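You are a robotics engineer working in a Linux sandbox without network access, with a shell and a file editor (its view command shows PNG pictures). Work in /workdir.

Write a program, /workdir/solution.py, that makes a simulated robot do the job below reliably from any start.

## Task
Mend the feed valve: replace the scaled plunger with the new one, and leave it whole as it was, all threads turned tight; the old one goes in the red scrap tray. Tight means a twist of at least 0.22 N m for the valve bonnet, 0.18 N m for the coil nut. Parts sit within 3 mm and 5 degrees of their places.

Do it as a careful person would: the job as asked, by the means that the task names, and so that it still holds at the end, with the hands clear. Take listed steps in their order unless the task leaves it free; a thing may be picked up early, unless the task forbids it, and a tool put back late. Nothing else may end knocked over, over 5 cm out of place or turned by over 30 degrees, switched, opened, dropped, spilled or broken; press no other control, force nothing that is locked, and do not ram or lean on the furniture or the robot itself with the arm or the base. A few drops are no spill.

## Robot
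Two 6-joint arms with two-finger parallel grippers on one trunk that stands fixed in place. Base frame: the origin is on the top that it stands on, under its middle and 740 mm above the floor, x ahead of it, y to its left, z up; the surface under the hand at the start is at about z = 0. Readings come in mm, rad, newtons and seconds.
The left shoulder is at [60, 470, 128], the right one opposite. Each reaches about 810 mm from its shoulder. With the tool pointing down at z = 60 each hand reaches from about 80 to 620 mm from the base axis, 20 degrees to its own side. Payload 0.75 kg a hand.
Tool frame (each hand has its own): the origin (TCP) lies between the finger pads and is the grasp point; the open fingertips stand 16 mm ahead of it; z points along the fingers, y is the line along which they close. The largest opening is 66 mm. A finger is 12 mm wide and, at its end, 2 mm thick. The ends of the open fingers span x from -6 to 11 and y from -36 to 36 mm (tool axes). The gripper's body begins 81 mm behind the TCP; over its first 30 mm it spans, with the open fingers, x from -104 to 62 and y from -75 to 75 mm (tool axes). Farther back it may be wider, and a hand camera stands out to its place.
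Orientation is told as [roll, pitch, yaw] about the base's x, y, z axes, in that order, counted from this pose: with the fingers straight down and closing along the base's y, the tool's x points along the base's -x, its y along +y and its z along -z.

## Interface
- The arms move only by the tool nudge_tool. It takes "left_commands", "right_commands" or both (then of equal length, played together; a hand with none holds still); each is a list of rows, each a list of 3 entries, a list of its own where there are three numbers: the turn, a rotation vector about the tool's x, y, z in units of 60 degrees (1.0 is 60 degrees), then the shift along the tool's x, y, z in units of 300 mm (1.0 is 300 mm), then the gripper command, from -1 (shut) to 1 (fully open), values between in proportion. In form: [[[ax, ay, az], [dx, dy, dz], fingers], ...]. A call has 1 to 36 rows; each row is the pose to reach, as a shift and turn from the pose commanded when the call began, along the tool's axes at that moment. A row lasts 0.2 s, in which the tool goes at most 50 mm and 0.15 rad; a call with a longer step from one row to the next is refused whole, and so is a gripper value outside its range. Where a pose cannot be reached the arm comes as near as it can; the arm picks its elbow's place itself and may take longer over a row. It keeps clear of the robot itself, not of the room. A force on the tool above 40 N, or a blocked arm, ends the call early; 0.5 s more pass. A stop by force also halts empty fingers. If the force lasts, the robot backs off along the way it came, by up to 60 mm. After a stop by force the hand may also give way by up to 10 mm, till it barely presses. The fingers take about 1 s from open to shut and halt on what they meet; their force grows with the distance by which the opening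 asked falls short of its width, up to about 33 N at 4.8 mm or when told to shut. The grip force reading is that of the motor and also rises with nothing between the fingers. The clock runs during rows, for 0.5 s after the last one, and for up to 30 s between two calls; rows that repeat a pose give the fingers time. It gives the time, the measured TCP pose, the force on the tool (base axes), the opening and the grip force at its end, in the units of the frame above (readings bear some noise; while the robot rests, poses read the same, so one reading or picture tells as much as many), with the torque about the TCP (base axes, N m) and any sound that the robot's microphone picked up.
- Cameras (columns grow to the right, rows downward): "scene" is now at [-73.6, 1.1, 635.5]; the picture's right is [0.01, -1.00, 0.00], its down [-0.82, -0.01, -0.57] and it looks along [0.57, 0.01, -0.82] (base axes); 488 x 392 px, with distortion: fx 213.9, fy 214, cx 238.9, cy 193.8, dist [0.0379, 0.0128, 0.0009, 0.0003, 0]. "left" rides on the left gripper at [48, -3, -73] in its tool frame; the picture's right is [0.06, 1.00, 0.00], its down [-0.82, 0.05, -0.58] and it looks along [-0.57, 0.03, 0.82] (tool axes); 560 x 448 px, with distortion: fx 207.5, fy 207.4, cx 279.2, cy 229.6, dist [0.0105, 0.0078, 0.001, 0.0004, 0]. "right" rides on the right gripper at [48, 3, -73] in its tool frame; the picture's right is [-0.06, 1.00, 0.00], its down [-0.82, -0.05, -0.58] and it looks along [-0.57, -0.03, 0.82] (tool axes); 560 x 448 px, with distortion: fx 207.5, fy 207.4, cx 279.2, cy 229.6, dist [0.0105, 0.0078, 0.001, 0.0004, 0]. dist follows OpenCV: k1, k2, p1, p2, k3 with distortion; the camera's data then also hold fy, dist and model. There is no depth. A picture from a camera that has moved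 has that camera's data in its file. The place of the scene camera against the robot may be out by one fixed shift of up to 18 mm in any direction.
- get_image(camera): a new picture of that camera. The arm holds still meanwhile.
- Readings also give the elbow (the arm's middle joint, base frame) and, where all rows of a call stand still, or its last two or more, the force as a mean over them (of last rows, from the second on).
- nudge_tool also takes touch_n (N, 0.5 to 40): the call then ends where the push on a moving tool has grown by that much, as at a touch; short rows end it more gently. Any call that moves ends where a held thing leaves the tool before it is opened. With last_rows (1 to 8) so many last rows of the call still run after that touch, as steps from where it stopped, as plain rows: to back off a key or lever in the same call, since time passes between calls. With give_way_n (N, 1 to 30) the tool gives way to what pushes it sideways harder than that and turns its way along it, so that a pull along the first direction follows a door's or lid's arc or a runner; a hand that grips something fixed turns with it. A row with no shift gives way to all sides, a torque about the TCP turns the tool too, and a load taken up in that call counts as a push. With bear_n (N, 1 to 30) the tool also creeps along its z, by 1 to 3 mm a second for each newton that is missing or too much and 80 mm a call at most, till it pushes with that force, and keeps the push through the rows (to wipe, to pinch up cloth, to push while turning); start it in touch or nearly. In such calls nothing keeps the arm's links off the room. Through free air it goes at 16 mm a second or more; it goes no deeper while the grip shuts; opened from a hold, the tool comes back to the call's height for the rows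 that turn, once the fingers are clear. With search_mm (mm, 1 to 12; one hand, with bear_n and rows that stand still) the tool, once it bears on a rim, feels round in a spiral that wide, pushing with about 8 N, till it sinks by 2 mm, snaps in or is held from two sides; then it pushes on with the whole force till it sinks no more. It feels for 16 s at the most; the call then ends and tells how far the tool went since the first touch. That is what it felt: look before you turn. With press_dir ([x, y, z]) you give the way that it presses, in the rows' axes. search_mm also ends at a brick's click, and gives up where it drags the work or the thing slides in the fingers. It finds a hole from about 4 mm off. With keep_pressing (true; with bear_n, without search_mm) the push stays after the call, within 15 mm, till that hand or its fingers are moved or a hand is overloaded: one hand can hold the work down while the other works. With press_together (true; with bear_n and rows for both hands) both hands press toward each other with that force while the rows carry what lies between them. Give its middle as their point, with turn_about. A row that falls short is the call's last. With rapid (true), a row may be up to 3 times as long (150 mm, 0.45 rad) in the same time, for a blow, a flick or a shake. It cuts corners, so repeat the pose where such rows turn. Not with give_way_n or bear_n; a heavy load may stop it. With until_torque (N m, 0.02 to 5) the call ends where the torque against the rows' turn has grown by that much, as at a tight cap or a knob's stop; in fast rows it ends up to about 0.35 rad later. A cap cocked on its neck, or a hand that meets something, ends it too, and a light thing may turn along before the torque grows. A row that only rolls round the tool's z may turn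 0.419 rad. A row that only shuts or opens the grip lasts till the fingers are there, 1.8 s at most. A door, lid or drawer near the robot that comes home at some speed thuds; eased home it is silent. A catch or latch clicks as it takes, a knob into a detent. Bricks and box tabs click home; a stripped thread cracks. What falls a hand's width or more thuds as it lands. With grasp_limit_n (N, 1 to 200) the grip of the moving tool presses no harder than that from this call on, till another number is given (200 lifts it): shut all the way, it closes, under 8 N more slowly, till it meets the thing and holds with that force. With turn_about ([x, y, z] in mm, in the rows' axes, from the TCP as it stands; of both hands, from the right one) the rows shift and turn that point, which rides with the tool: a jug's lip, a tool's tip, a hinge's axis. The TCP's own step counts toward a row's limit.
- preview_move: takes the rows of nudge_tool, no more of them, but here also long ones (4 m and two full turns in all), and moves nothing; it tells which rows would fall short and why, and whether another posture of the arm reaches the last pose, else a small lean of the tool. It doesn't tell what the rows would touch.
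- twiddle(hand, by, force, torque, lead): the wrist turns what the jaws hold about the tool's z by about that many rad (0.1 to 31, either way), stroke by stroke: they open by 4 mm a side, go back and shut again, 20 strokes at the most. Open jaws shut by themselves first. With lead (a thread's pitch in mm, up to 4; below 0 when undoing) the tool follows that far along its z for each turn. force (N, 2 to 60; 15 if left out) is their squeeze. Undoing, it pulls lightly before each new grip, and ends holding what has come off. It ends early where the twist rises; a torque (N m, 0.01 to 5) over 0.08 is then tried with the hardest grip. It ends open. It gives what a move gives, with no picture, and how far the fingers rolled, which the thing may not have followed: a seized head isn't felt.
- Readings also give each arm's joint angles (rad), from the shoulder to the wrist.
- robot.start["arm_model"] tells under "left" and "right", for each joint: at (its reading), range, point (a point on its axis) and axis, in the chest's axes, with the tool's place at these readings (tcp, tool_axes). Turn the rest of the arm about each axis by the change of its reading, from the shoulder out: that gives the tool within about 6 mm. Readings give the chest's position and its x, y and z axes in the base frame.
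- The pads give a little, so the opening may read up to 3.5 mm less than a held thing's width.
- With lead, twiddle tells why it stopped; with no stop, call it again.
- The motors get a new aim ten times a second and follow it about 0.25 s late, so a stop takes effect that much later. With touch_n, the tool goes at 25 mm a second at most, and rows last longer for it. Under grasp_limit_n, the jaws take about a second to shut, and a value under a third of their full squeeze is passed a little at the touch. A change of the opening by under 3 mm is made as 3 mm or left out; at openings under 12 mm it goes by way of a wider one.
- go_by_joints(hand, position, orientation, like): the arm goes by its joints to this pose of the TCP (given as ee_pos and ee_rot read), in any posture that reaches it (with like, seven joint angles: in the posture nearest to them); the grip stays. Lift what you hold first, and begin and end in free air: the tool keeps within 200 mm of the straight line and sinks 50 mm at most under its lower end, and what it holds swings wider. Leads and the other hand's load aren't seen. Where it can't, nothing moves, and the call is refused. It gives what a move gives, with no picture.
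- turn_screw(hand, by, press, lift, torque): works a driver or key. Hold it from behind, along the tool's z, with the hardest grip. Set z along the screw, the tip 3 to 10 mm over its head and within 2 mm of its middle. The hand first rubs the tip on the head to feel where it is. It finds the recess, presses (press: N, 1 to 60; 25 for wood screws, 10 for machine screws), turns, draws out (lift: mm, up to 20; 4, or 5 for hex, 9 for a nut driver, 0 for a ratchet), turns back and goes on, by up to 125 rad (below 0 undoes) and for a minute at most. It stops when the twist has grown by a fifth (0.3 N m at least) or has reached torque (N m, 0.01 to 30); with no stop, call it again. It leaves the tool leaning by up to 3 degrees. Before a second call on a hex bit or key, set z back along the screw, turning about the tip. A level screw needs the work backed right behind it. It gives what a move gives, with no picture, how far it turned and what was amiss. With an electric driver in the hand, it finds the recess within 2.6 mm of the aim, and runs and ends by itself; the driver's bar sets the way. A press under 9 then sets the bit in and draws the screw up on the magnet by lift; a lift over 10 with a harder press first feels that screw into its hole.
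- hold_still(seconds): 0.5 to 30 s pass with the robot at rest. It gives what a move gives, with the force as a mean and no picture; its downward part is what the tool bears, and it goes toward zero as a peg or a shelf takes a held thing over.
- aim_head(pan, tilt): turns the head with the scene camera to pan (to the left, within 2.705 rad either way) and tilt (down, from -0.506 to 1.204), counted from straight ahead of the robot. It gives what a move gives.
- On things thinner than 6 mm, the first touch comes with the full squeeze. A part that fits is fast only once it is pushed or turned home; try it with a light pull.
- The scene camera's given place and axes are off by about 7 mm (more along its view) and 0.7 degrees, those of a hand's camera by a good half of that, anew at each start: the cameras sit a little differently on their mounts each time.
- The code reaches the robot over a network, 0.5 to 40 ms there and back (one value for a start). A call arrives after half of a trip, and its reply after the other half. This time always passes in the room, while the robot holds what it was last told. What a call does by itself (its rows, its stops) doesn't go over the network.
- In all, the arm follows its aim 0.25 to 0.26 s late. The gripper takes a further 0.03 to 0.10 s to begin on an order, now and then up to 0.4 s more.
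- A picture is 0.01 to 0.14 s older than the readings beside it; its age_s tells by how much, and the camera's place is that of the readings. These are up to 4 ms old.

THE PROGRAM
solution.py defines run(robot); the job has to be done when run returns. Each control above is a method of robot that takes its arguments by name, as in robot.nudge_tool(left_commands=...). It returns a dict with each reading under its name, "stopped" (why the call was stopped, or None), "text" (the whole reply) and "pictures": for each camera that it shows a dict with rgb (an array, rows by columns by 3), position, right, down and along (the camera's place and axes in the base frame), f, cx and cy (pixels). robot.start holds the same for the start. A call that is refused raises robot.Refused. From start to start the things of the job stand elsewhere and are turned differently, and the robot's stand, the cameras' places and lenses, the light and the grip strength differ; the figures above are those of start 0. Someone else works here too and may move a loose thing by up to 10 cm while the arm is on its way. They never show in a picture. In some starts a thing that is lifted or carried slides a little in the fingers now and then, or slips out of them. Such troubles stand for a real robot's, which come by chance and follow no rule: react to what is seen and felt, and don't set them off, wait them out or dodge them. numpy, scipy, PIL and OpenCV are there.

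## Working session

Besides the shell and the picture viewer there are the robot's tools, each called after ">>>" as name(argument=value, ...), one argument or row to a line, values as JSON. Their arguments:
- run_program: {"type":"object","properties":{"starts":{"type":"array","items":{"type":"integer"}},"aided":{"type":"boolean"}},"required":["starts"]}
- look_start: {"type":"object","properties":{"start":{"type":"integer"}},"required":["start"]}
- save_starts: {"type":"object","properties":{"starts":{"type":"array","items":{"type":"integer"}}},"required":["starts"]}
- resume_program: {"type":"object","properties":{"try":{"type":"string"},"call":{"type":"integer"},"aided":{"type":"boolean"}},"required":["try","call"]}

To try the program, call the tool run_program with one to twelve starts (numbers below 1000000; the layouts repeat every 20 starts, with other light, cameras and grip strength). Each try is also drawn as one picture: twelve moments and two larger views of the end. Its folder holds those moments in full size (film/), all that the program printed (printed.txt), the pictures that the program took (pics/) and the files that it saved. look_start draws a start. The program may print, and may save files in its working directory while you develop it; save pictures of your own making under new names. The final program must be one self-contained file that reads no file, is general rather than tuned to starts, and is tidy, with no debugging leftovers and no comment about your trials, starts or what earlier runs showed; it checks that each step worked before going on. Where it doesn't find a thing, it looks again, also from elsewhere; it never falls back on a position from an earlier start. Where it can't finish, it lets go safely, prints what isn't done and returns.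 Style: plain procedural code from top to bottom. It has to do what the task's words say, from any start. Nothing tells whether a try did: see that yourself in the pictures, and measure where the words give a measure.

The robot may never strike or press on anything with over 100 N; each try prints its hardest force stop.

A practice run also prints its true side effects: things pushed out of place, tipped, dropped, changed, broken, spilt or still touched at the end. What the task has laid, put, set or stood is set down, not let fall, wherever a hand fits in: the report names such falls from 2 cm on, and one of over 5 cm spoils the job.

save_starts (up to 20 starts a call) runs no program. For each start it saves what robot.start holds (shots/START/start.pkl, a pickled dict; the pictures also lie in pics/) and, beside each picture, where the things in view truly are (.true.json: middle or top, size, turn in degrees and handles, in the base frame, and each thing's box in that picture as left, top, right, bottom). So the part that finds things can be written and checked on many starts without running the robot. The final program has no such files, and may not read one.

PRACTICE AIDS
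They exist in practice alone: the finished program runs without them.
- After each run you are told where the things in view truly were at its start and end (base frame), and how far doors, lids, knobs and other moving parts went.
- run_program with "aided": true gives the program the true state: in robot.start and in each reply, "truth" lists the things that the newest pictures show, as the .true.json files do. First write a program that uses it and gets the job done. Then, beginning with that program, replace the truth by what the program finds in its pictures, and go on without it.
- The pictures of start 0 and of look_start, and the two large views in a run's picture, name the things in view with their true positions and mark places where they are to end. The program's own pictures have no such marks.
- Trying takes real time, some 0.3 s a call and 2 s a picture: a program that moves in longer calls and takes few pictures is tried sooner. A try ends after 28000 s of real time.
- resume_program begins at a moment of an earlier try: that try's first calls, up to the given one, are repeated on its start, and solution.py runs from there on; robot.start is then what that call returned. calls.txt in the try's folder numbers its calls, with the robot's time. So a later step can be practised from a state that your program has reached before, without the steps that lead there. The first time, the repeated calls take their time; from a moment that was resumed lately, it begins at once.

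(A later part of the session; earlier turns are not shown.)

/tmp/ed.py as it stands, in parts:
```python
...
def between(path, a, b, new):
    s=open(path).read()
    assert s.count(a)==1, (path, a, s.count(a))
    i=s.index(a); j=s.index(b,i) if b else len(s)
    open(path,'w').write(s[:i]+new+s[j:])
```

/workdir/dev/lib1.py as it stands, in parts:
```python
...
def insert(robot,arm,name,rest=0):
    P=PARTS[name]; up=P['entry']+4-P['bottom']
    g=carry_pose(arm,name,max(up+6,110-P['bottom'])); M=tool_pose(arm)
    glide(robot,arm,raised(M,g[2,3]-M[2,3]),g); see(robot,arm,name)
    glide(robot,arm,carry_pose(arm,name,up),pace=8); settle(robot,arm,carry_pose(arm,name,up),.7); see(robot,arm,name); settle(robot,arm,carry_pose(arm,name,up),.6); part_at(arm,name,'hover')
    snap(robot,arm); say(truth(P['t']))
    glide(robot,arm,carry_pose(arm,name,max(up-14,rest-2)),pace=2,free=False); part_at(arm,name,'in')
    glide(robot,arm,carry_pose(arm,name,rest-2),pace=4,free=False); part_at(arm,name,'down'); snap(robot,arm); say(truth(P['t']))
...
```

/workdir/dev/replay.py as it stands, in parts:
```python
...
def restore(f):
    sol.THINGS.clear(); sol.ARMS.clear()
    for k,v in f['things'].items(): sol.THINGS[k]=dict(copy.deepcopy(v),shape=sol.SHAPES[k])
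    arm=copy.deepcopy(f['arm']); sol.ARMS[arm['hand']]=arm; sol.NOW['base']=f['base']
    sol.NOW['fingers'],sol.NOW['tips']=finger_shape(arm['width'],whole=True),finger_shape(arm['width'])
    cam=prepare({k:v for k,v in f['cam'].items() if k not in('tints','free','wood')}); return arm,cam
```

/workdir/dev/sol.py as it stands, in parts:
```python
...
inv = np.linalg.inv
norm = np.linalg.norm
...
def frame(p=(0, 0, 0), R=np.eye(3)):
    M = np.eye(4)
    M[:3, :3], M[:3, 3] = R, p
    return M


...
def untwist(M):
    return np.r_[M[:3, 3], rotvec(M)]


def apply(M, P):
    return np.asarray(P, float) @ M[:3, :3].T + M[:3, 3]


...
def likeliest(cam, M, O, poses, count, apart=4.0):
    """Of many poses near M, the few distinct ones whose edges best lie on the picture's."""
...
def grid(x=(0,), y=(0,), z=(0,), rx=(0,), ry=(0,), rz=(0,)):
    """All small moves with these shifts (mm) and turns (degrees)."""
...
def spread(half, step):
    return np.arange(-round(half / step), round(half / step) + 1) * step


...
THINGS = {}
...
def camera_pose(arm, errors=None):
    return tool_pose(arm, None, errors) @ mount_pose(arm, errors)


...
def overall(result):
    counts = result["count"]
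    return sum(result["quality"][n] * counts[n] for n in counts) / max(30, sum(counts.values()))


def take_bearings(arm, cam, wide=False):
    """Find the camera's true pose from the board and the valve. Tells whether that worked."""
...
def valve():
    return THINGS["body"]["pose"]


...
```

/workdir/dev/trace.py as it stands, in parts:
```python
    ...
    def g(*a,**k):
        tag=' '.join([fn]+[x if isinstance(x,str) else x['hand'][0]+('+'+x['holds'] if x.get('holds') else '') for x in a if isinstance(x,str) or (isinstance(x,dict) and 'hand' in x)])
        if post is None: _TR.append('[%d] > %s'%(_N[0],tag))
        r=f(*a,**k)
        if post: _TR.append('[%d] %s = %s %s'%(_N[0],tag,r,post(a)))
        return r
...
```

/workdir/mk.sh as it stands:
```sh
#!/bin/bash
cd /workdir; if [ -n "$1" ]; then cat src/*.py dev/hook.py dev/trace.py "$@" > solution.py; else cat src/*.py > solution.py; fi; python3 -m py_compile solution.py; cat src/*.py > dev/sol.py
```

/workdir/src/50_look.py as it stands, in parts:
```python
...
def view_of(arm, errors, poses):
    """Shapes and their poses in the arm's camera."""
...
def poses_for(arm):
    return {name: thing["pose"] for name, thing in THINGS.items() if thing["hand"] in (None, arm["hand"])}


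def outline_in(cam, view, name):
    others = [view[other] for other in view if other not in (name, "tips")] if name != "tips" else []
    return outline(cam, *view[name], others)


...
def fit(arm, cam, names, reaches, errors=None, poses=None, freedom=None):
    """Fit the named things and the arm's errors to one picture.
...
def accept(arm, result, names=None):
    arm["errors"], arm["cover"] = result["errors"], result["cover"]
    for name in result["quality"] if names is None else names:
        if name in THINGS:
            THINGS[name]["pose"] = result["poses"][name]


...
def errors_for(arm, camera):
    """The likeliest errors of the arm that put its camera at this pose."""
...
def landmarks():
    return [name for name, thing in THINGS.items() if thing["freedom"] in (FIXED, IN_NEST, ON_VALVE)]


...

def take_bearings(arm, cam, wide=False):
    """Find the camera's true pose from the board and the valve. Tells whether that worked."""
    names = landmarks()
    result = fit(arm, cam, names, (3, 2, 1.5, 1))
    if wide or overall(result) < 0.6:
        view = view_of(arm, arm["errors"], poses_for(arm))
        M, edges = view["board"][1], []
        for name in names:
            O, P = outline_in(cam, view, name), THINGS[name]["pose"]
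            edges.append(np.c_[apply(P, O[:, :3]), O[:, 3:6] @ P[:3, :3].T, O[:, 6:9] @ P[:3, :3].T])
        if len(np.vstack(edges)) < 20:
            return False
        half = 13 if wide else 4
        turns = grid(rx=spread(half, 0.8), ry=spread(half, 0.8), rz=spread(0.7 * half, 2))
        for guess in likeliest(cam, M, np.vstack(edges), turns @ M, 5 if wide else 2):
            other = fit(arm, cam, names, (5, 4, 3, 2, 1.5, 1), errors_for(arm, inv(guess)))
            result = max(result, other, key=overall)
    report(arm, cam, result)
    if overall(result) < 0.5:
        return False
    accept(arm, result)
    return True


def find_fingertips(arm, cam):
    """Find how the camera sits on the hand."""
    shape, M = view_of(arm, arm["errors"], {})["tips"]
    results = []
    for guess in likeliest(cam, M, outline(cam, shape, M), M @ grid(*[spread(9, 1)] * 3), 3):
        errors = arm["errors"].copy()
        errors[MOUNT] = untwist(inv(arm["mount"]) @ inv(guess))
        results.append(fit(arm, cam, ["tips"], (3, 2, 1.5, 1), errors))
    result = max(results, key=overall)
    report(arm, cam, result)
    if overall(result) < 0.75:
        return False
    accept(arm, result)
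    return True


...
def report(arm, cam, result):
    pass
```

```bash
cd /workdir && cat src/80_job.py; cat dev/hook.py dev/trace.py dev/full.py dev/drops.py dev/replay.py dev/mkacq.py; cat /tmp/ed.py
```

```text
# ---------------------------------------------------------------- parts on the valve

STROKE = 2.6


def valve():
    return THINGS["body"]["pose"]


def seated(name):
    return IN_BORE if "plunger" in name else ON_VALVE


def height_of(name):
    """How far the part is above its place in the valve."""
    bottom = PARTS[name]["bottom"]
    return apply(place_of(name), (0, 0, bottom))[2] - bottom


def carrying(arm, height, yaw=None):
    """The tool pose that holds its part this high over its place in the valve. A round part keeps its turn."""
    name = arm["holds"]
    if yaw is None:
        yaw = 0.0 if name == "coil" else yaw_of(place_of(name))
    return holding_at(arm, valve() @ upright(0, 0, height, yaw))


def check_on_valve(robot, arm, name):
    """Look whether the part is on the valve, if need be from higher up too. Returns its height, or None."""
    thing = THINGS[name]
    for attempt in range(2):
        if attempt:
            withdraw(robot, arm)
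            glide(robot, arm, over_all(arm, hovering(arm, (5, 0, 150))))
            for each in ARMS.values():
                allow_shift(each, 5)
            take_bearings(arm, snap(robot, arm), wide=True)
        if inspect(robot, arm, name, IN_BORE if "plunger" in name else ON_AXIS):
            height = height_of(name)
            if height < (1.5 if "turn" in PARTS[name] else 5):
                thing["pose"] = raised(thing["pose"], -height)
            return height_of(name)
    return None


def straddle(robot, arm, name):
    """Bring the open fingers down round a part of the valve."""
    set_grip(robot, arm, min(66, PARTS[name]["width"] + 16))
    travel(robot, arm, over_all(arm, grasp_pose(name, grasp_axes(arm, name))))
    if check_on_valve(robot, arm, name) is None:
        raise Failed(f"the {name} is not seen on the valve")
    R = grasp_axes(arm, name)
    settle(robot, arm, over_all(arm, grasp_pose(name, R)), 1.5)
    glide(robot, arm, grasp_pose(name, R), pace=12)
    inspect(robot, arm, name)
    settle(robot, arm, grasp_pose(name, R), 0.9)


def off_axis(arm):
    return norm(tool_pose(arm)[:2, 3] - valve()[:2, 3])


def new_stroke(robot, arm, name, height, roll, off=0.0):
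    """Open, roll the wrist back and take the threaded part again."""
    part = PARTS[name]
    THINGS[name]["pose"] = raised(valve(), height)
    for attempt in range(3):
        set_grip(robot, arm, part["width"] + 14)
        if attempt or off_axis(arm) > 8 or tool_pose(arm)[2, 2] > -0.997:
            withdraw(robot, arm)
            straddle(robot, arm, name)
        if off_axis(arm) > 2.5:
            settle(robot, arm, grasp_pose(name, pointing(yaw_of(tool_pose(arm))), 0.0), 2.0)
        roll_to(robot, arm, roll)
        settle(robot, arm, grasp_pose(name, pointing(yaw_of(tool_pose(arm))), off), 1.2)
        set_grip(robot, arm, 0)
        if grips(arm, name):
            return
    raise Failed(f"the fingers do not get a grip on the {name}")


def look_at_thread(robot, arm, name, height):
    """Open, turn the camera to the front and measure how high the part is on its thread."""
    set_grip(robot, arm, PARTS[name]["width"] + 14)
    if off_axis(arm) > 4.5:
        withdraw(robot, arm)
    face(robot, arm, 0.0)
    THINGS[name]["pose"] = raised(valve(), height)
    height = check_on_valve(robot, arm, name)
    if height is None:
        raise Failed(f"the {name} is not seen on the valve")
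    return height


def unscrew(robot, arm, name):
    """Turn the part out until it only rests on the end of its thread."""
    part = PARTS[name]
    height, pitch = min(part["travel"], height_of(name)), part["travel"] / part["turn"]
    for _ in range(3):
        for _ in range(math.ceil(((part["travel"] - height) / pitch + 1.5) / (2 * STROKE))):
            new_stroke(robot, arm, name, height, STROKE)
            if roll_to(robot, arm, STROKE - 0.6, 0.1) and roll_to(robot, arm, -STROKE):
                height = min(part["travel"], height + 2 * STROKE * pitch)
        height = look_at_thread(robot, arm, name, height)
        if height > part["travel"] - 1.5:
            return
    raise Failed(f"the {name} does not come off its thread")


def lift_off(robot, arm, name):
    """Take the part between the fingers and draw it up until it is clear. Tells whether it came."""
    part = PARTS[name]
    start, clear = height_of(name), part["entry"] - part["bottom"] + 12
    if "turn" in part:
        settle(robot, arm, grasp_pose(name, pointing()), 0.9)
    if not take_hold(robot, arm, name):
        return False
    glide(robot, arm, carrying(arm, start + 12), pace=3, free=False)
    if height_of(name) < start + 4:
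        let_go(robot, arm, raised(valve(), start), seated(name))
        return False
    for _ in range(3):
        glide(robot, arm, carrying(arm, max(clear, height_of(name) + 15)), pace=7)
        if inspect(robot, arm, name) and height_of(name) > clear - 6:
            break
    return True


def take_off(robot, arm, name):
    """Take a part off the valve. One that rests on the end of its thread is first tried without turning."""
    part = PARTS[name]
    for attempt in range(4):
        straddle(robot, arm, name)
        if "turn" in part and (attempt or height_of(name) < part["travel"] - 1.5):
            unscrew(robot, arm, name)
        if lift_off(robot, arm, name):
            return
    raise Failed(f"the {name} does not come off")


def lower_in(robot, arm, seat):
    """Lower the held part in short steps. Tells whether it reached the seat's height."""
    name = arm["holds"]
    while True:
        before = height_of(name)
        aim = max(before - 12, seat - 2.5)
        glide(robot, arm, carrying(arm, aim), pace=3, free=False)
        if aim < seat and height_of(name) < seat + 2:
            return True
        if before - height_of(name) < 0.45 * (before - aim):
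            return False


def feel_in(robot, arm):
    """Press the held part lightly on the rim that stops it, and feel round until it sinks."""
    down = tool_pose(arm)[:3, :3].T @ (0, 0, -1)
    send(robot, arm, rows_to(arm, [arm["aim"]] * 2), bear_n=3, search_mm=3, press_dir=down.tolist())


def put_on(robot, arm):
    """Bring the held part over the valve and lower it onto its seat, or onto the start of its thread."""
    name = arm["holds"]
    part = PARTS[name]
    seat, hover = part.get("travel", 0.0), part["entry"] - part["bottom"] + 4
    outward, lean = reaching(arm, (0, 0, 155))
    yaw = outward if "plunger" in name and lean else 0.0
    glide(robot, arm, over_all(arm, tool_pose(arm)))
    inspect(robot, arm, name)
    travel(robot, arm, over_all(arm, carrying(arm, hover, yaw)))
    inspect(robot, arm, name)
    for _ in range(4):
        settle(robot, arm, carrying(arm, hover), 1.0)
        inspect(robot, arm, name)
        settle(robot, arm, carrying(arm, hover), 0.6)
        arrived = lower_in(robot, arm, seat)
        inspect(robot, arm, name)
        if height_of(name) < seat + (3 if arrived else 1.5):
            return
        feel_in(robot, arm)
        inspect(robot, arm, name)
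        if height_of(name) < seat + 3:
            return
        hover = height_of(name) + 5
        glide(robot, arm, carrying(arm, hover + 2), pace=4)
    raise Failed(f"the {name} does not go into its place")


def twist_felt(arm):
    return NOW["reply"][arm["hand"] + "_ft_torque"][2]


def screw_down(robot, arm, name, height):
    """Turn the part down its thread until it meets its seat, and return the twist of free turning."""
    part = PARTS[name]
    pitch = part["travel"] / part["turn"]
    left, felt = height / pitch, [0.12]
    for _ in range(24):
        if arm["q"][5] > STROKE - 0.1 or not grips(arm, name) or off_axis(arm) > 3.5:
            new_stroke(robot, arm, name, max(0, left) * pitch - 0.5, -STROKE)
        start, fast = arm["q"][5], left > 2
        end = min(STROKE, start + (left - 1.5 if fast else 1.75))
        free = roll_to(robot, arm, end, 0.25 if fast else 0.05, until_torque=0.1)
        left -= arm["q"][5] - start
        if free and twist_felt(arm) < 0.27:
            felt.append(twist_felt(arm))
        elif left < 0.25 * part["turn"]:
            break
        if left < -2.5 * STROKE:
            break
    return float(np.median(felt))


def tighten(robot, arm, name, idle):
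    """Turn on in small steps until the twist is well above that of free turning. Returns the excess."""
    felt, wanted = [idle], 2.1 * PARTS[name]["tight"]
    new_stroke(robot, arm, name, 0.0, 0.0, PAD_MIDDLE - 1)
    for _ in range(40):
        held = roll_to(robot, arm, arm["aim"][5] + (0.02 if felt[-1] - idle > 0.2 else 0.04))
        felt.append(twist_felt(arm))
        loose = len(felt) > 10 and max(felt) - idle < 0.1
        if min(felt[-2:]) - idle > wanted or loose or not held or off_axis(arm) > 7:
            break
    return max(map(min, zip(felt, felt[1:]))) - idle


def screw_on(robot, arm, name):
    """Turn the part, which rests on the start of its thread, down and tight."""
    height = PARTS[name]["travel"]
    for _ in range(4):
        reached = tighten(robot, arm, name, screw_down(robot, arm, name, height))
        height = look_at_thread(robot, arm, name, 0.0)
        print(f"{name}: twist {reached:.2f} N m, {height:.1f} mm above its place")
        if reached > 1.4 * PARTS[name]["tight"] and height < 3:
            return
    raise Failed(f"the {name} does not turn tight")


def install(robot, arm):
    """Put the held part into its place in the valve."""
    name = arm["holds"]
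    put_on(robot, arm)
    if "turn" in PARTS[name]:
        let_go(robot, arm, raised(valve(), PARTS[name]["travel"]), ON_VALVE)
        screw_on(robot, arm, name)
        return withdraw(robot, arm)
    let_go(robot, arm, upright(*valve()[:2, 3], 0, yaw_of(place_of(name))), seated(name))
    glide(robot, arm, over_all(arm, tool_pose(arm)), pace=12)
    height = check_on_valve(robot, arm, name)
    askew = name == "coil" and abs(yaw_of(inv(valve()) @ place_of(name))) > 3 * DEGREE
    if height is None or height > 1 or askew:
        raise Lost(f"the {name} does not sit in its place")


# ---------------------------------------------------------------- the job

def find_again(robot, arm, name):
    """Look for a lost part on the valve. If it is not there, pick it up from where it has fallen."""
    thing = THINGS[name]
    last, yaw = apply(thing["pose"], middle_of(name))[:2], yaw_of(thing["pose"])
    if norm(last) < 30:
        thing.update(pose=upright(0, 0, PARTS[name].get("travel", 0), yaw), freedom=seated(name))
    set_grip(robot, arm, opening_for(name))
    if norm(last) < 30:
        withdraw(robot, arm)
        thing["fallen"] = check_on_valve(robot, arm, name) is None
    if thing["fallen"]:
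        thing.update(pose=resting(name, last, yaw), freedom=STANDING)
        retrieve(robot, arm, name)


def move_part(robot, arm, name, deliver):
    """Take the part from where it is and deliver it. If it falls on the way, stand it up again and begin anew."""
    thing = THINGS[name]
    call_in(robot, arm)
    for _ in range(20):
        try:
            if arm["holds"] and thing["fallen"]:
                park(robot, arm)
                thing["fallen"] = quarters(thing["pose"]) > 0
            elif arm["holds"]:
                return deliver(robot, arm)
            elif thing["fallen"]:
                find_again(robot, arm, name)
            elif thing["freedom"] == STANDING:
                pick_up(robot, arm, name)
            else:
                take_off(robot, arm, name)
        except Lost as trouble:
            print(f"{trouble}; looking for it")
            thing["fallen"] = True
        except Stopped as trouble:
            print(f"{trouble}; backing off")
            withdraw(robot, arm)
    raise Failed(f"too much has gone wrong with the {name}")


def get_ready(robot):
    """Find the board, the tray and the new plunger, and calibrate both arms."""
    for hand in ("left", "right"):
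        set_up_arm(robot.start, hand)
    note(robot.start)
    NOW["base"] = inv(find_board(robot.start["pictures"]["scene"]))
    add_thing("board", np.eye(4), FIXED)
    add_thing("body", np.eye(4), IN_NEST)
    for name in ("old plunger", "bonnet", "coil", "washer", "nut"):
        add_thing(name, np.eye(4), seated(name))
    add_thing("new plunger", resting("new plunger", (0, -500)), STANDING)
    for arm in ARMS.values():
        take_command(robot, arm, rest_pose(arm))
    for arm in sorted(ARMS.values(), key=lambda arm: -norm(shoulder(arm))):
        call_in(robot, arm)
        calibrate(robot, arm)
        name, near = ("tray", (40, 200)) if arm["hand"] == "left" else ("new plunger", (-70, -120))
        if not search(robot, arm, name, near):
            raise Failed(f"the {name} was not found")


def nearest_arm(*names):
    """The arm that reaches all these things most easily."""
    return min(ARMS.values(), key=lambda arm: max(norm(shoulder(arm)[:2] - place_of(name)[:2, 3]) for name in names))


def mend(robot):
    get_ready(robot)
    arm = nearest_arm("body")
    for name in ("nut", "washer", "coil", "bonnet"):
        move_part(robot, arm, name, park)
    move_part(robot, nearest_arm("body", "tray"), "old plunger", scrap)
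    move_part(robot, nearest_arm("body", "new plunger"), "new plunger", install)
    for name in ("bonnet", "coil", "washer", "nut"):
        move_part(robot, arm, name, install)
    travel(robot, arm, rest_pose(arm))


# ================= dev hook
import pickle as _pk, copy as _cp, traceback as _tb, time as _tm
np.set_printoptions(linewidth=200, suppress=True, precision=2)
_LOG = []; _N = [0]; _FITS = []; _IM = [0]
class _Rec:
    def __init__(s, r): s.r = r; s.start = r.start; s.Refused = r.Refused
    def __getattr__(s, n):
        def f(**k):
            r = getattr(s.r, n)(**k); _N[0] += 1
            if n == 'get_image': _IM[0] = _N[0]
            _LOG.append((n, k, {a: b for a, b in r.items() if a != 'pictures'}, {h: (a.get('aim'), a['lead'].copy()) for h, a in ARMS.items()}))
            if r.get('stopped') and 'torque grew' not in r['stopped']: print('  [%d] STOPPED %s' % (_N[0], r['stopped']))
            for l in r['text'].split('\n'):
                if 'sound' in l or 'heard' in l or 'microph' in l: print('  [%d] %s' % (_N[0], l))
            return r
        return f
def say(*a): print('[%d]' % _N[0], *a)
def report(arm, cam, result):
    view = view_of(arm, result['errors'], result['poses'])
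    _FITS.append(dict(n=_IM[0], hand=arm['hand'], cam={k: v for k, v in cam.items() if k not in ('tones', 'maps', 'tints', 'free')},
        view={k: v[1] for k, v in view.items()}, width=arm['width'], quality=result['quality'], count=result['count'], q=arm['q'].copy(),
        arm={k: _cp.deepcopy(v) for k, v in arm.items()}, base=NOW['base'], things={k: {a: b for a, b in v.items() if a != 'shape'} for k, v in THINGS.items()},
        errors=result['errors'], poses=result['poses'],
        dots={k: np.c_[project(cam, apply(view[k][1], O[:, :3])), result['misses'][k], result['matches'][k][2]].astype(np.float32) for k, O in result['outlines'].items()}))
def truth(name):
    r = [l[2] for l in _LOG if 'truth' in l[2]]
    for x in r[::-1]:
        for t in x['truth']:
            if t['name'] == name and 'centre' in t: return t['centre'], t.get('yaw'), t.get('tilt')
def dev(main):
    def run(robot):
        try: main(_Rec(robot))
        except Failed as e: print('FAILED', e, [f.name for f in _tb.extract_tb(e.__traceback__) if f.name not in ('g','run','main')])
        except Exception: print(_tb.format_exc()[-900:])
        _pk.dump(dict(log=_LOG, fits=_FITS, start=robot.start), open('log.pkl', 'wb'))
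    return run
def _wrap(fn,post=None):
    f=globals()[fn]
    def g(*a,**k):
        tag=' '.join([fn]+[x if isinstance(x,str) else x['hand'][0]+('+'+x['holds'] if x.get('holds') else '') for x in a if isinstance(x,str) or (isinstance(x,dict) and 'hand' in x)])
        if post is None: _TR.append('[%d] > %s'%(_N[0],tag))
        r=f(*a,**k)
        if post: _TR.append('[%d] %s = %s %s'%(_N[0],tag,r,post(a)))
        return r
    globals()[fn]=g
_TR=[]
def _q(a): 
    f=_FITS[-1]; return ' '.join('%s %.2f'%(k[:3],v) for k,v in f['quality'].items() if f['count'][k])
def _p(name):
    P=place_of(name); return 'at %s tilt %s'%(apply(P,(0,0,PARTS[name]['bottom'])).round(1),(P[:2,2]*57.3).round(1))+(' inhand %s'%apply(THINGS[name]['pose'],(0,0,PARTS[name]['grip'])).round(1) if THINGS[name]['hand'] else '')
for _f in ('calibrate','search','pick_up','park','set_down','take_off','unscrew','scrap','put_on','screw_on','install','find_again','withdraw','feel_in','retrieve','pick_up_fallen'): _wrap(_f)
_wrap('inspect',lambda a:_q(a)+' '+_p(a[2])); _wrap('spot',lambda a:_q(a)+' '+_p(a[2])); _wrap('take_bearings',_q); _wrap('find_fingertips',_q)
_wrap('make_out',lambda a:_q(a)+' k%d yaw %.0f mid %s'%(quarters(THINGS[a[2]]['pose']),57.3*yaw_of(THINGS[a[2]]['pose']),apply(THINGS[a[2]]['pose'],middle_of(a[2])).round(1))+' ax %s'%THINGS[a[2]]['pose'][:3,2])
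_wrap('spot_tray',lambda a:str(THINGS['tray']['pose'][:2,3]) if 'tray' in THINGS else ''); _wrap('is_bare',lambda a:str(a[2]))
_wrap('lower_in',lambda a:_p(a[1]['holds'])); _wrap('take_hold',lambda a:str(a[1]['width'])); _wrap('screw_down',lambda a:''); _wrap('tighten',lambda a:'')
def _miss(a):
    M=tool_pose(a[1]); return str((a[2][:3,3]-M[:3,3]).round(1))
_wrap('settle',_miss); _wrap('check_on_valve',lambda a:'')
_af=axes_for_fallen
def axes_for_fallen(arm,name):
    R=_af(arm,name); y=yaw_of(R); z=rot((0,0,-y))@R[:,2]; _TR.append('[%d] axes yaw %.2f lean %.2f'%(_N[0],y,math.atan2(z[0],-z[2]))); return R
def traced(job):
    def main(robot):
        try: job(robot)
        finally: open('trace.txt','w').write('\n'.join(_TR)+'\n')
    return dev(main)
run=traced(mend)
def drop(robot,arm,name,rng,mode):
    try: drop1(robot,arm,name,rng,mode)
    except Lost: THINGS[name]['fallen']=True
def drop1(robot,arm,name,rng,mode):
    s=side(arm)
    def at(xy,h): return holding_at(arm,resting(name,xy,0.0,BOARD_TOP+h))
    top=over_all(arm,at((0,0),0)); a=np.array([-60,135*s])+rng.uniform(-40,40,2)*(1,0.5)
    if mode=='valve':
        p=a*rng.uniform(0.03,0.3); travel(robot,arm,over_all(arm,at(p,0))); goal=None
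    elif mode=='move':
        travel(robot,arm,over_all(arm,at(a*rng.uniform(0,0.3),0))); goal=over_all(arm,at(a,0))
    elif mode=='tilt':
        g=at(a*(0.3,1.5),rng.uniform(60,100)); g[:3,:3]=pointing(rng.uniform(-0.5,0.5),0.9); travel(robot,arm,g); goal=None
    else:
        travel(robot,arm,at(a,rng.uniform(40,150))); goal=None
    say('DROP',mode,apply(place_of(name),middle_of(name)).round(0)); _TR.append('[%d] DROP %s'%(_N[0],mode))
    try:
        if goal is None: set_grip(robot,arm,PARTS[name]['width']+12)
        else:
            arm['grip']=(PARTS[name]['width']+12)/33-1; glide(robot,arm,goal)
    except Lost: THINGS[name]['fallen']=True
def drops(name,modes):
    def job(robot):
        get_ready(robot); arm=nearest_arm('body')
        rng=np.random.default_rng(int(robot.start['right_ee_pos'][0]*10))
        if name=='new plunger': arm=nearest_arm('body',name)
        else:
            for other in ('nut','washer','coil','bonnet'):
                if other==name: break
                move_part(robot,arm,other,park)
        keep=lambda robot,arm: None
        move_part(robot,arm,name,keep)
        for mode in modes:
            drop(robot,arm,name,rng,mode); n=len(_TR)
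            move_part(robot,arm,name,keep)
            say('  back;',[l[l.index(' k'):l.index(' ax')] for l in _TR[n:] if 'make_out' in l and 'True' in l][::3], 'q %.2f'%_FITS[-1]['quality'][name])
    return traced(job)
"""restore the program's state as it was at a logged fit"""
import sys,copy; sys.path.insert(0,'/workdir/dev')
from show import *
def restore(f):
    sol.THINGS.clear(); sol.ARMS.clear()
    for k,v in f['things'].items(): sol.THINGS[k]=dict(copy.deepcopy(v),shape=sol.SHAPES[k])
    arm=copy.deepcopy(f['arm']); sol.ARMS[arm['hand']]=arm; sol.NOW['base']=f['base']
    sol.NOW['fingers'],sol.NOW['tips']=finger_shape(arm['width'],whole=True),finger_shape(arm['width'])
    cam=prepare({k:v for k,v in f['cam'].items() if k not in('tints','free','wood')}); return arm,cam
"""collect calibration pictures with the converged camera pose"""
import sys,glob,copy; sys.path.insert(0,'/workdir/dev')
from replay import *
out=[]; seen=set()
for d in sorted(glob.glob('/workdir/runs/0[23]*'),reverse=True):
    r=d.split('/')[-1]; st=int(r.split('start')[1])
    if st in seen or r=='036_start18' or r<'025': continue
    try: F=fits(r)
    except Exception: continue
    seen.add(st)
    for hand in ('right','left'):
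        G=[f for f in F if f['hand']==hand and f['n']<26 and 'nut' in f['quality'] and 'board' in f['quality']]
        ns=sorted({f['n'] for f in G})[:4]
        if len(ns)<4: continue
        first=[f for f in G if f['n']==ns[0]][0]; last=[f for f in G if f['n']==ns[-1]][-1]
        for n in ns:
            f=copy.deepcopy([f for f in G if f['n']==n][0]); arm,cam=restore(f)
            for k in sol.THINGS: sol.THINGS[k]['pose']=np.eye(4) if k not in('tray','new plunger') else sol.THINGS[k]['pose']; f['things'][k]['pose']=sol.THINGS[k]['pose']
            arm['errors']=last['errors']; arm['cover']=last['arm']['cover']+np.diag(np.r_[np.zeros(18),PLAY_SIGMA**2,np.zeros(6)])
            res=sol.fit(arm,cam,sol.landmarks(),(3,2,1.5,1,1)); true=sol.camera_pose(arm,res['errors'])
            f['arm']['errors']=first['arm']['errors']; f['arm']['cover']=first['arm']['cover']; f['true']=true; f['tag']='%s %s %d'%(r,hand[0],ns.index(n)); f['best']=sol.overall(res)
            g=sol.camera_pose(arm,first['arm']['errors']); e=untwist(inv(true)@g)
            f.pop('dots'); out.append(f)
            if n==ns[0]: print(f['tag'],'q %.2f'%f['best'],(g[:3,3]-true[:3,3]).round(0),np.degrees(e[3:]).round(1),'base',last['errors'][:2].round(0),np.degrees(last['errors'][5]).round(1))
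pickle.dump(out,open('/tmp/acq.pkl','wb'))
def sub(path, old, new):
    s=open(path).read()
    assert s.count(old)==1, (path, old, s.count(old))
    open(path,'w').write(s.replace(old,new))
def between(path, a, b, new):
    s=open(path).read()
    assert s.count(a)==1, (path, a, s.count(a))
    i=s.index(a); j=s.index(b,i) if b else len(s)
    open(path,'w').write(s[:i]+new+s[j:])
```

```bash
cd /workdir && ./mk.sh && cat > dev/t_acq.py <<'E'
import sys,time; sys.path.insert(0,'/workdir/dev')
from replay import *
A=pickle.load(open('/tmp/acq.pkl','rb'))
sel=[f for f in A if f['tag'].endswith(tuple(sys.argv[1])) ] if len(sys.argv)>1 else A
bad=0;t0=time.time()
for f in sel:
    arm,cam=restore(f); g=sol.camera_pose(arm)
    e0=untwist(inv(f['true'])@g)
    Q=[]
    sol.report=lambda a,c,r: Q.append(sol.overall(r))
    ok=sol.take_bearings(arm,cam,wide=True)
    e=untwist(inv(f['true'])@sol.camera_pose(arm))
    good=ok and norm(e[:3])<4
    bad+=not good
    if not good or '-v' in sys.argv: print(f['tag'],ok,'q %.2f best %.2f'%(Q[-1] if Q else -1,f['best']),'prior',(g[:3,3]-f['true'][:3,3]).round(0),np.degrees(e0[3:]).round(1),'err',e[:3].round(1),np.degrees(e[3:]).round(1))
print(bad,'of',len(sel),'t',(time.time()-t0)/len(sel))
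E
python3 dev/t_acq.py 0 -v; cat dev/show.py | head -40
```

```text
036_start5 r 0 True q 0.86 best 0.86 prior [11.  2. -4.] [-2.5 -2.1 -0.7] err [-0.2  0.1 -0. ] [0. 0. 0.]
036_start5 l 0 True q 0.83 best 0.83 prior [ 6. -8. -3.] [-1.7 -0.5 -1. ] err [ 0.4 -0.1 -0. ] [-0. -0. -0.]
036_start4 r 0 True q 0.86 best 0.86 prior [-17.  -1.   1.] [ 0.9  1.4 -3.8] err [-0.1 -0.  -0. ] [-0.  0.  0.]
036_start4 l 0 True q 0.72 best 0.72 prior [-17.  10.   2.] [ 1.1 -0.7  1.4] err [ 0.4  0.3 -0. ] [ 0.1 -0.1  0. ]
034_start9 r 0 True q 0.83 best 0.82 prior [ 2.  2. -1.] [-1.4 -0.2  1.6] err [-0.4  0.2  0. ] [0. 0. 0.]
034_start9 l 0 True q 0.85 best 0.84 prior [ 3. -8. -8.] [-4.4  3.3  1.6] err [ 0.3  0.1 -0. ] [ 0. -0. -0.]
034_start23 r 0 True q 0.81 best 0.81 prior [  5. -11.  -1.] [-0.9 -2.2  1.7] err [-0.3  0.5  0.1] [0.1 0.  0. ]
034_start23 l 0 True q 0.88 best 0.86 prior [ 8. -8.  8.] [ 4.   0.8 -2.2] err [0.2 0.1 0. ] [ 0. -0.  0.]
034_start22 r 0 True q 0.79 best 0.79 prior [  2. -12.   6.] [ 5.6 -1.   0.8] err [-0.2  0.4  0.1] [ 0.1  0.  -0.1]
034_start22 l 0 True q 0.85 best 0.84 prior [-10.  -6.  -3.] [-2.6  0.5  2.2] err [ 0.4 -0.  -0.1] [-0. -0. -0.]
034_start21 r 0 True q 0.74 best 0.74 prior [6. 1. 3.] [1.3 1.7 0.2] err [ 0.1 -0.1 -0. ] [-0. -0. -0.]
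034_start21 l 0 True q 0.73 best 0.72 prior [3. 4. 2.] [ 2.2 -1.7 -1.2] err [ 0.5  0.1 -0.1] [ 0.  -0.1 -0. ]
034_start20 r 0 True q 0.85 best 0.85 prior [-9.  0.  5.] [3.6 0.1 2.7] err [-0.1  0.1  0. ] [ 0.  0. -0.]
034_start20 l 0 True q 0.86 best 0.85 prior [-14.   6.   3.] [ 1.6 -1.5 -1.1] err [ 0.1  0.1 -0. ] [ 0. -0.  0.]
034_start19 r 0 True q 0.87 best 0.86 prior [18.  4.  5.] [ 2.7 -0.2  4.2] err [-0.1 -0.1 -0. ] [-0.  0.  0.]
034_start19 l 0 True q 0.80 best 0.78 prior [16.  3. -3.] [-1.7 -0.1  2.2] err [ 0.4  0.1 -0. ] [ 0. -0. -0.]
034_start18 r 0 True q 0.52 best 0.60 prior [-27. -13.   1.] [ 0.1  2.2 -1.2] err [ -2.2 -10.3  -3.9] [-2.4  0.5  0.5]
034_start18 l 0 True q 0.83 best 0.83 prior [-24. -11.  -1.] [-0.6 -1.3  4.6] err [0.1 0.5 0.1] [ 0.1 -0.   0. ]
034_start17 r 0 True q 0.52 best 0.79 prior [-29.  -2.  -1.] [-0.4 -2.  -1.2] err [-4.  -9.9 -5.1] [-2.5  0.7 -0. ]
034_start17 l 0 True q 0.55 best 0.84 prior [-32.  -5.  -3.] [-1.4  0.4  1.4] err [ 2.8 -7.6 -2.6] [-1.8 -0.5 -0.1]
034_start16 r 0 True q 0.86 best 0.87 prior [14.  4. -2.] [-0.8 -0.9  3.1] err [-0.2 -0.1 -0. ] [-0.  0.  0.]
034_start16 l 0 True q 0.91 best 0.90 prior [17. -0.  5.] [ 2.9 -2.3 -3.1] err [0.1 0.2 0. ] [ 0. -0.  0.]
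033_start6 r 0 True q 0.72 best 0.70 prior [-5. 11. -2.] [ 0.1 -1.2 -1.2] err [-0.1 -0.1 -0. ] [-0.  0.  0.]
033_start6 l 0 True q 0.88 best 0.87 prior [-8. 12.  1.] [ 0.9 -1.7  0.8] err [ 0.5  0.1 -0.1] [ 0.  -0.1 -0. ]
030_start15 r 0 True q 0.77 best 0.81 prior [-18. -25.  -0.] [ 0.2 -1.2  0. ] err [-1.4 -0.3  0.2] [-0.1  0.3  0.1]
030_start15 l 0 True q 0.92 best 0.92 prior [-16. -17.   6.] [ 4.1 -4.2  2.4] err [0.1 0.1 0. ] [ 0. -0.  0.]
030_start14 r 0 True q 0.82 best 0.81 prior [-15.  -6.  -4.] [-1.2  1.2 -0.4] err [-0.2 -0.1 -0.1] [-0.  0.  0.]
030_start14 l 0 True q 0.76 best 0.76 prior [-13.  -6.   0.] [ 0.8 -2.3  0.1] err [ 0.1  0.1 -0. ] [ 0. -0.  0.]
030_start13 r 0 True q 0.81 best 0.81 prior [20.  4. -4.] [-2.   1.7 -3. ] err [ 0.2 -0.   0. ] [-0. -0. -0.]
030_start13 l 0 True q 0.66 best 0.81 prior [21.  3. -0.] [-0.1 -1.2 -0.9] err [-1.5  5.3  3.4] [1.3 0.1 0.1]
030_start12 r 0 True q 0.83 best 0.83 prior [0. 3. 3.] [ 2.2 -0.6  2.8] err [-0.6  0.4 -0.1] [ 0.1  0.1 -0. ]
030_start12 l 0 True q 0.77 best 0.76 prior [2. 8. 2.] [ 2.6 -0.1 -1.2] err [ 0.5  0.1 -0.1] [ 0.  -0.1  0. ]
030_start11 r 0 True q 0.84 best 0.83 prior [ -4. -20.  -3.] [-2.4 -3.1  1.7] err [-0.2  0.  -0. ] [0. 0. 0.]
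030_start11 l 0 True q 0.86 best 0.85 prior [ -3. -28.  -2.] [-1.3 -0.2 -0.5] err [0.1 0.1 0. ] [ 0. -0.  0.]
027_start3 r 0 True q 0.73 best 0.73 prior [-8. -5.  0.] [-0.8 -2.5  1.6] err [-0.9  1.4  0. ] [ 0.2  0.2 -0.1]
027_start3 l 0 True q 0.84 best 0.83 prior [-4. -2.  7.] [ 4.2  0.6 -2.4] err [0.1 0.1 0. ] [ 0. -0.  0.]
027_start10 r 0 True q 0.71 best 0.80 prior [-24. -11.  -3.] [-0.5  1.3 -4.7] err [-4.4 -0.6 -1.4] [-0.2  0.7  0.6]
027_start10 l 0 True q 0.84 best 0.85 prior [-26. -10.  -0.] [-0.3  0.7 -1.8] err [0.1 0.2 0.1] [ 0. -0.  0.]
026_start8 r 0 True q 0.89 best 0.89 prior [ 2. -2.  3.] [2.7 0.1 0.9] err [0.1 0.1 0. ] [ 0. -0. -0.]
026_start8 l 0 True q 0.88 best 0.87 prior [5. 9. 8.] [ 4.7  1.  -2.9] err [ 0.8  0.3 -0.2] [ 0.  -0.1 -0. ]
026_start7 r 0 True q 0.78 best 0.77 prior [-21.  -7.  -1.] [ 0.  -4.7  1.1] err [-0.   0.2  0.1] [ 0.  0. -0.]
026_start7 l 0 True q 0.86 best 0.86 prior [-22.  -0.   8.] [ 4.4 -1.9 -1.6] err [-0.   0.1  0.1] [ 0. -0.  0.]
026_start2 r 0 True q 0.88 best 0.87 prior [-17.  13.   7.] [ 5.6 -0.9  1.1] err [0.1 0.3 0.2] [ 0.1 -0.  -0.1]
026_start2 l 0 True q 0.70 best 0.85 prior [-28.  18.  -4.] [-2.4  0.4  1.9] err [ 6.5 -1.9 -1.7] [-0.4 -1.1 -1. ]
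026_start1 r 0 True q 0.75 best 0.76 prior [-13.  14.   4.] [1.4 1.6 0. ] err [0.1 0.  0.1] [ 0. -0. -0.]
026_start1 l 0 True q 0.73 best 0.72 prior [-14.  18.   1.] [ 1.9 -1.9 -1. ] err [ 0.  -0.1 -0.1] [-0.  0. -0.]
6 of 46 t 1.5117113642070605
import sys; sys.path.insert(0,'/workdir/dev')
from geo import *
def show(f,name=None,half=70,scale=4):
    names=[k for k in f['quality'] if k!='tips']
    name=name or names[-1]
    shp=lambda k: SHAPES[k]
    M=f['view'][name]; z=PARTS[name]['grip']-15 if name in PARTS else 60
    c=project(f['cam'],apply(M,(0,0,z)))
    x0,y0=int(c[0]-half),int(c[1]-half)
    im=Image.fromarray(f['cam']['rgb']).crop((x0,y0,x0+2*half,y0+2*half)).resize((int(2*half*scale),)*2,Image.BICUBIC); raw=im.copy(); d=ImageDraw.Draw(im)
    for k,D in f['dots'].items():
        for u,v,m,w in D:
            x,y=(u-x0+.5)*scale,(v-y0+.5)*scale
            col=(0,255,0) if abs(m)<.8 and w>.5 else (255,255,0) if abs(m)<.8 else (255,0,0)
            if k!=name: col=tuple(c//2+(60 if i==2 else 0) for i,c in enumerate(col))
            d.ellipse((x-1,y-1,x+1,y+1),fill=col)
    im=im.rotate(180); ImageDraw.Draw(im).text((3,3),'%d %s %.2f'%(f['n'],name,f['quality'].get(name,0)),fill=(255,255,0)); return im,raw.rotate(180)
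if __name__=='__main__':
    import argparse
    a=argparse.ArgumentParser();a.add_argument('run');a.add_argument('n',nargs='+',type=int);a.add_argument('--half',type=int,default=60);a.add_argument('-s',type=float,default=4);a.add_argument('--raw',action='store_true');a.add_argument('-c',type=int,default=3);a.add_argument('--name')
    a=a.parse_args(); F=fits(a.run); ims=[]
    for n in a.n:
        f=[f for f in F if f['n']==n][-1]; im,raw=show(f,a.name,a.half,a.s); ims+= [im,raw] if a.raw else [im]
    sheet(ims,a.c)
```

```bash
cd /workdir && cat > /tmp/e1.py <<'E'
import sys; sys.path.insert(0,'/tmp')
from ed import *
between('src/50_look.py','def take_bearings','def find_fingertips','''def landmark_edges(arm, cam, errors):
    """The board's pose in the camera, and the landmarks' edge points in the board's frame."""
    view, edges = view_of(arm, errors, poses_for(arm)), []
    for name in landmarks():
        O, P = outline_in(cam, view, name), THINGS[name]["pose"]
        edges.append(np.c_[apply(P, O[:, :3]), O[:, 3:6] @ P[:3, :3].T, O[:, 6:9] @ P[:3, :3].T])
    return view["board"][1], np.vstack(edges)


def take_bearings(arm, cam, wide=False):
    """Find the camera's true pose from the board and the valve. Tells whether that worked."""
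    def fit_from(guess):
        return fit(arm, cam, landmarks(), (4, 3, 2, 1.5, 1, 1), errors_for(arm, inv(guess)))

    M, edges = landmark_edges(arm, cam, arm["errors"])
    if len(edges) < 20:
        return False
    result = fit(arm, cam, landmarks(), (3, 2, 1.5, 1))
    if wide or overall(result) < 0.6:
        half = 13 if wide else 4
        turns = grid(rx=spread(half, 0.8), ry=spread(half, 0.8), rz=spread(0.7 * half, 2))
        tilts = grid(rx=spread(10, 1.25), ry=spread(10, 1.25), rz=spread(4, 2))
        orbits = np.vstack([frame((0, 0, z)) @ tilts @ frame((0, 0, -z)) for z in (15, 70, 125)])
        for guess in likeliest(cam, M, edges, turns @ M, 4 if wide else 2):
            if wide:
                guess = likeliest(cam, M, edges, guess @ orbits, 1)[0]
            result = max(result, fit_from(guess), key=overall)
        if wide:
            M, edges = landmark_edges(arm, cam, result["errors"])
            result = max(result, *map(fit_from, likeliest(cam, M, edges, M @ orbits, 2)), key=overall)
    report(arm, cam, result)
    if overall(result) < (0.6 if wide else 0.5):
        return False
    accept(arm, result)
    return True


''')
E
python3 /tmp/e1.py; ./mk.sh; python3 dev/t_acq.py 0 -v | awk '{print $1,$2,$4,$5,$6,$7,$8,$(NF-7),$(NF-6),$(NF-5),$(NF-4),$(NF-3)}' | sort -k5 -n | awk '$5<$7-0.015 || $3!="True"'; python3 dev/t_acq.py 0
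```

```text
027_start3 r True q 0.71 best 0.73 [-0.9 1.4 0. ] [
0 of 46 t 1.9378006769263225awk: cmd. line:1: (FILENAME=- FNR=47) fatal: attempt to access field -2
```

```bash
cd /workdir && cat > dev/t_acq2.py <<'E'
import sys,time; sys.path.insert(0,'/workdir/dev')
from replay import *
A=pickle.load(open('/tmp/acq.pkl','rb'))
rng=np.random.default_rng(1)
sel=[f for f in A if f['tag'].endswith(tuple(sys.argv[1]))]
bad=0;no=0;t0=time.time()
for f in sel:
    arm,cam=restore(f)
    # stress: put the prior base error at 35 mm in a random direction
    g=sol.camera_pose(arm); d=f['true'][:2,3]-g[:2,3]; a=rng.uniform(0,6.28)
    arm['errors']=arm['errors'].copy(); arm['errors'][:2]+=d+float(sys.argv[2])*np.array([np.cos(a),np.sin(a)])
    g=sol.camera_pose(arm); e0=untwist(inv(f['true'])@g)
    Q=[]
    sol.report=lambda a,c,r: Q.append(sol.overall(r))
    ok=sol.take_bearings(arm,cam,wide=True)
    e=untwist(inv(f['true'])@sol.camera_pose(arm))
    good=ok and norm(e[:3])<4
    bad+=ok and not good; no+=not ok
    if not good: print(f['tag'],ok,'q %.2f best %.2f'%(Q[-1] if Q else -1,f['best']),'prior',(g[:3,3]-f['true'][:3,3]).round(0),np.degrees(e0[3:]).round(1),'err',e[:3].round(1),np.degrees(e[3:]).round(1))
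print('wrong',bad,'none',no,'of',len(sel),'t',(time.time()-t0)/len(sel), 'min best',min(f['best'] for f in sel))
E
export OMP_NUM_THREADS=1; (python3 dev/t_acq2.py 0 38 > /tmp/a1.txt &  python3 dev/t_acq2.py 13 30 > /tmp/a2.txt; wait); cat /tmp/a1.txt /tmp/a2.txt
```

```text
036_start5 l 0 False q 0.55 best 0.83 prior [ 36. -12.  -3.] [-1.7 -0.5 -1. ] err [-13.5  31.1  17.3] [-1.7 -0.5 -1. ]
034_start9 r 0 False q 0.48 best 0.82 prior [-14.  35.  -1.] [-1.4 -0.2  1.6] err [ 34.6 -14.7  -5.8] [-1.4 -0.2  1.6]
034_start23 l 0 True q 0.67 best 0.86 prior [-32.  21.   8.] [ 4.   0.8 -2.2] err [27.1 -1.5  1.2] [-0.3 -5.6 -1.3]
034_start22 r 0 False q 0.50 best 0.79 prior [-36. -12.   6.] [ 5.6 -1.   0.8] err [-13.1 -27.  -24.1] [ 5.6 -1.   0.8]
034_start16 r 0 False q 0.44 best 0.87 prior [ -0. -38.  -2.] [-0.8 -0.9  3.1] err [-38.   -0.9   2.7] [-0.8 -0.9  3.1]
030_start14 l 0 False q 0.57 best 0.76 prior [-6. 37.  0.] [ 0.8 -2.3  0.1] err [37.8 -3.7 -0.3] [ 0.8 -2.3  0.1]
030_start13 l 0 True q 0.67 best 0.81 prior [37. -7. -0.] [-0.1 -1.2 -0.9] err [-2.8  5.9  3.4] [1.4 0.2 0.2]
030_start12 r 0 False q 0.36 best 0.83 prior [-38.  -4.   3.] [ 2.2 -0.6  2.8] err [ -4.5 -31.6 -20.8] [ 2.2 -0.6  2.8]
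wrong 2 none 6 of 46 t 2.301156707431959 min best 0.595213841761534
wrong 0 none 0 of 92 t 2.735392161037611 min best 0.7539639331430722
```

```bash
cd /workdir && sed -i 's/half = 13 if wide else 4/half = 16 if wide else 4/; s/rz=spread(0.7 \* half, 2))/rz=spread(0.5 * half, 2))/' src/50_look.py && ./mk.sh && export OMP_NUM_THREADS=1; (python3 dev/t_acq2.py 1 40 > /tmp/a1.txt &  python3 dev/t_acq2.py 3 40 > /tmp/a2.txt; wait;  python3 dev/t_acq2.py 0 40 > /tmp/a3.txt &  python3 dev/t_acq2.py 2 40 > /tmp/a4.txt; wait); cat /tmp/a[1-4].txt
```

```text
034_start23 l 1 False q 0.49 best 0.92 prior [-34.  22.   8.] [ 4.   1.3 -1.3] err [ 23.4 -20.8 -26. ] [ 4.   1.3 -1.3]
034_start18 r 1 True q 0.78 best 0.91 prior [27. 30.  0.] [-0.   2.1 -0.7] err [3. 1. 3.] [ 0.5 -0.9 -0.4]
wrong 1 none 1 of 46 t 2.5567208062047544 min best 0.7539639331430722
034_start23 l 3 False q 0.52 best 0.92 prior [-34.  22.   8.] [ 4.   1.5 -2.1] err [ 21.3 -17.  -30.3] [ 4.   1.5 -2.1]
034_start18 l 3 False q 0.28 best 0.87 prior [-33.  23.  -1.] [-0.9 -1.4  4.4] err [ 24.8 -26.4 -17. ] [-0.9 -1.4  4.4]
wrong 0 none 2 of 46 t 2.504452435866646 min best 0.7863616160417007
036_start5 l 0 False q 0.55 best 0.83 prior [ 38. -12.  -3.] [-1.7 -0.5 -1. ] err [-14.2  32.9  18.1] [-1.7 -0.5 -1. ]
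034_start9 r 0 False q 0.48 best 0.82 prior [-15.  37.  -1.] [-1.4 -0.2  1.6] err [ 36.4 -15.5  -6.2] [-1.4 -0.2  1.6]
034_start19 l 0 False q 0.55 best 0.78 prior [-38.  12.  -3.] [-1.7 -0.1  2.2] err [ 15.4 -34.6 -13.1] [-1.7 -0.1  2.2]
030_start14 l 0 False q 0.56 best 0.76 prior [-7. 39.  0.] [ 0.8 -2.3  0.1] err [39.8 -3.9 -0.3] [ 0.8 -2.3  0.1]
030_start13 l 0 True q 0.66 best 0.81 prior [39. -8. -0.] [-0.1 -1.2 -0.9] err [-4.1  6.4  3.3] [1.5 0.4 0.3]
030_start12 r 0 False q 0.38 best 0.83 prior [-40.  -4.   3.] [ 2.2 -0.6  2.8] err [ -4.7 -33.4 -21.8] [ 2.2 -0.6  2.8]
027_start3 r 0 False q 0.29 best 0.73 prior [-30. -26.   0.] [-0.8 -2.5  1.6] err [-26.7 -26.4 -13.7] [-0.8 -2.5  1.6]
wrong 1 none 6 of 46 t 2.386480979297472 min best 0.595213841761534
036_start4 r 2 True q 0.73 best 0.91 prior [25. 31. -1.] [ 1.4  2.3 -2.9] err [-0.4  6.5  3.9] [ 1.9  0.3 -0.7]
034_start23 r 2 False q 0.56 best 0.87 prior [ 19. -35.  -1.] [-0.1 -1.8  1.4] err [-35.9 -11.1 -13.6] [-0.1 -1.8  1.4]
034_start23 l 2 False q 0.49 best 0.92 prior [-34.  22.   4.] [ 1.7 -0.2 -4.9] err [-14.6 -19.7 -31.9] [ 1.7 -0.2 -4.9]
034_start21 r 2 False q 0.46 best 0.80 prior [  1. -40.   2.] [-0.1  1.6  0.9] err [-24.  -17.6 -26.7] [-0.1  1.6  0.9]
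034_start18 r 2 False q 0.47 best 0.84 prior [27. 30. -0.] [-1.2  1.6 -1.5] err [-3.9 24.5 31.4] [-1.2  1.6 -1.5]
034_start17 r 2 False q 0.53 best 0.85 prior [12. 38. -2.] [ 1.4 -0.8 -1.6] err [12.9 21.4 31.3] [ 1.4 -0.8 -1.6]
034_start17 l 2 False q 0.47 best 0.90 prior [-3. 40. -1.] [-0.3  0.1  2.5] err [ 20.9 -20.9 -26.9] [-0.3  0.1  2.5]
034_start16 r 2 False q 0.54 best 0.91 prior [ -0. -40.  -1.] [-0.9 -1.8  2.2] err [-23.6 -20.3 -25.2] [-0.9 -1.8  2.2]
034_start16 l 2 False q 0.52 best 0.89 prior [-8. 39.  2.] [-0.8 -1.3 -4.9] err [ 17.1 -20.4 -29.9] [-0.8 -1.3 -4.9]
030_start14 l 2 False q 0.51 best 0.81 prior [-7. 39. -1.] [-0.7 -1.8 -0.3] err [ 17.8 -22.3 -28.1] [-0.7 -1.8 -0.3]
030_start13 r 2 False q 0.37 best 0.78 prior [21. 34. -1.] [-1.1  1.5 -4.4] err [ 2.9 23.2 32.5] [-1.1  1.5 -4.4]
030_start11 r 2 False q 0.51 best 0.86 prior [-29. -28.  -0.] [-0.4 -2.7  0.1] err [  6.5 -24.4 -31. ] [-0.4 -2.7  0.1]
030_start11 l 2 False q 0.48 best 0.88 prior [  7. -39.  -1.] [-1.3  0.1 -0. ] err [-17.7  21.   29.1] [-1.3  0.1 -0. ]
027_start3 r 2 False q 0.39 best 0.79 prior [-30. -26.   0.] [ 0.1 -2.1  1.2] err [  9.  -23.9 -30.7] [ 0.1 -2.1  1.2]
026_start7 r 2 False q 0.43 best 0.84 prior [-25. -31.  -2.] [ 2.3 -2.9  1.2] err [  2.3 -25.7 -30.6] [ 2.3 -2.9  1.2]
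026_start2 r 2 False q 0.50 best 0.92 prior [-33. -22.   2.] [3.9 0.9 4.5] err [ 14.1 -21.2 -30.9] [3.9 0.9 4.5]
026_start2 l 2 False q 0.55 best 0.88 prior [-3. 40. -1.] [-0.4 -0.1  3.6] err [ 21.4 -21.3 -26.2] [-0.4 -0.1  3.6]
026_start1 r 2 False q 0.45 best 0.78 prior [ 21. -34.   2.] [0.2 1.3 0.7] err [-37.1  -6.8 -13.3] [0.2 1.3 0.7]
wrong 1 none 17 of 46 t 2.74317757461382 min best 0.740228393781816
```

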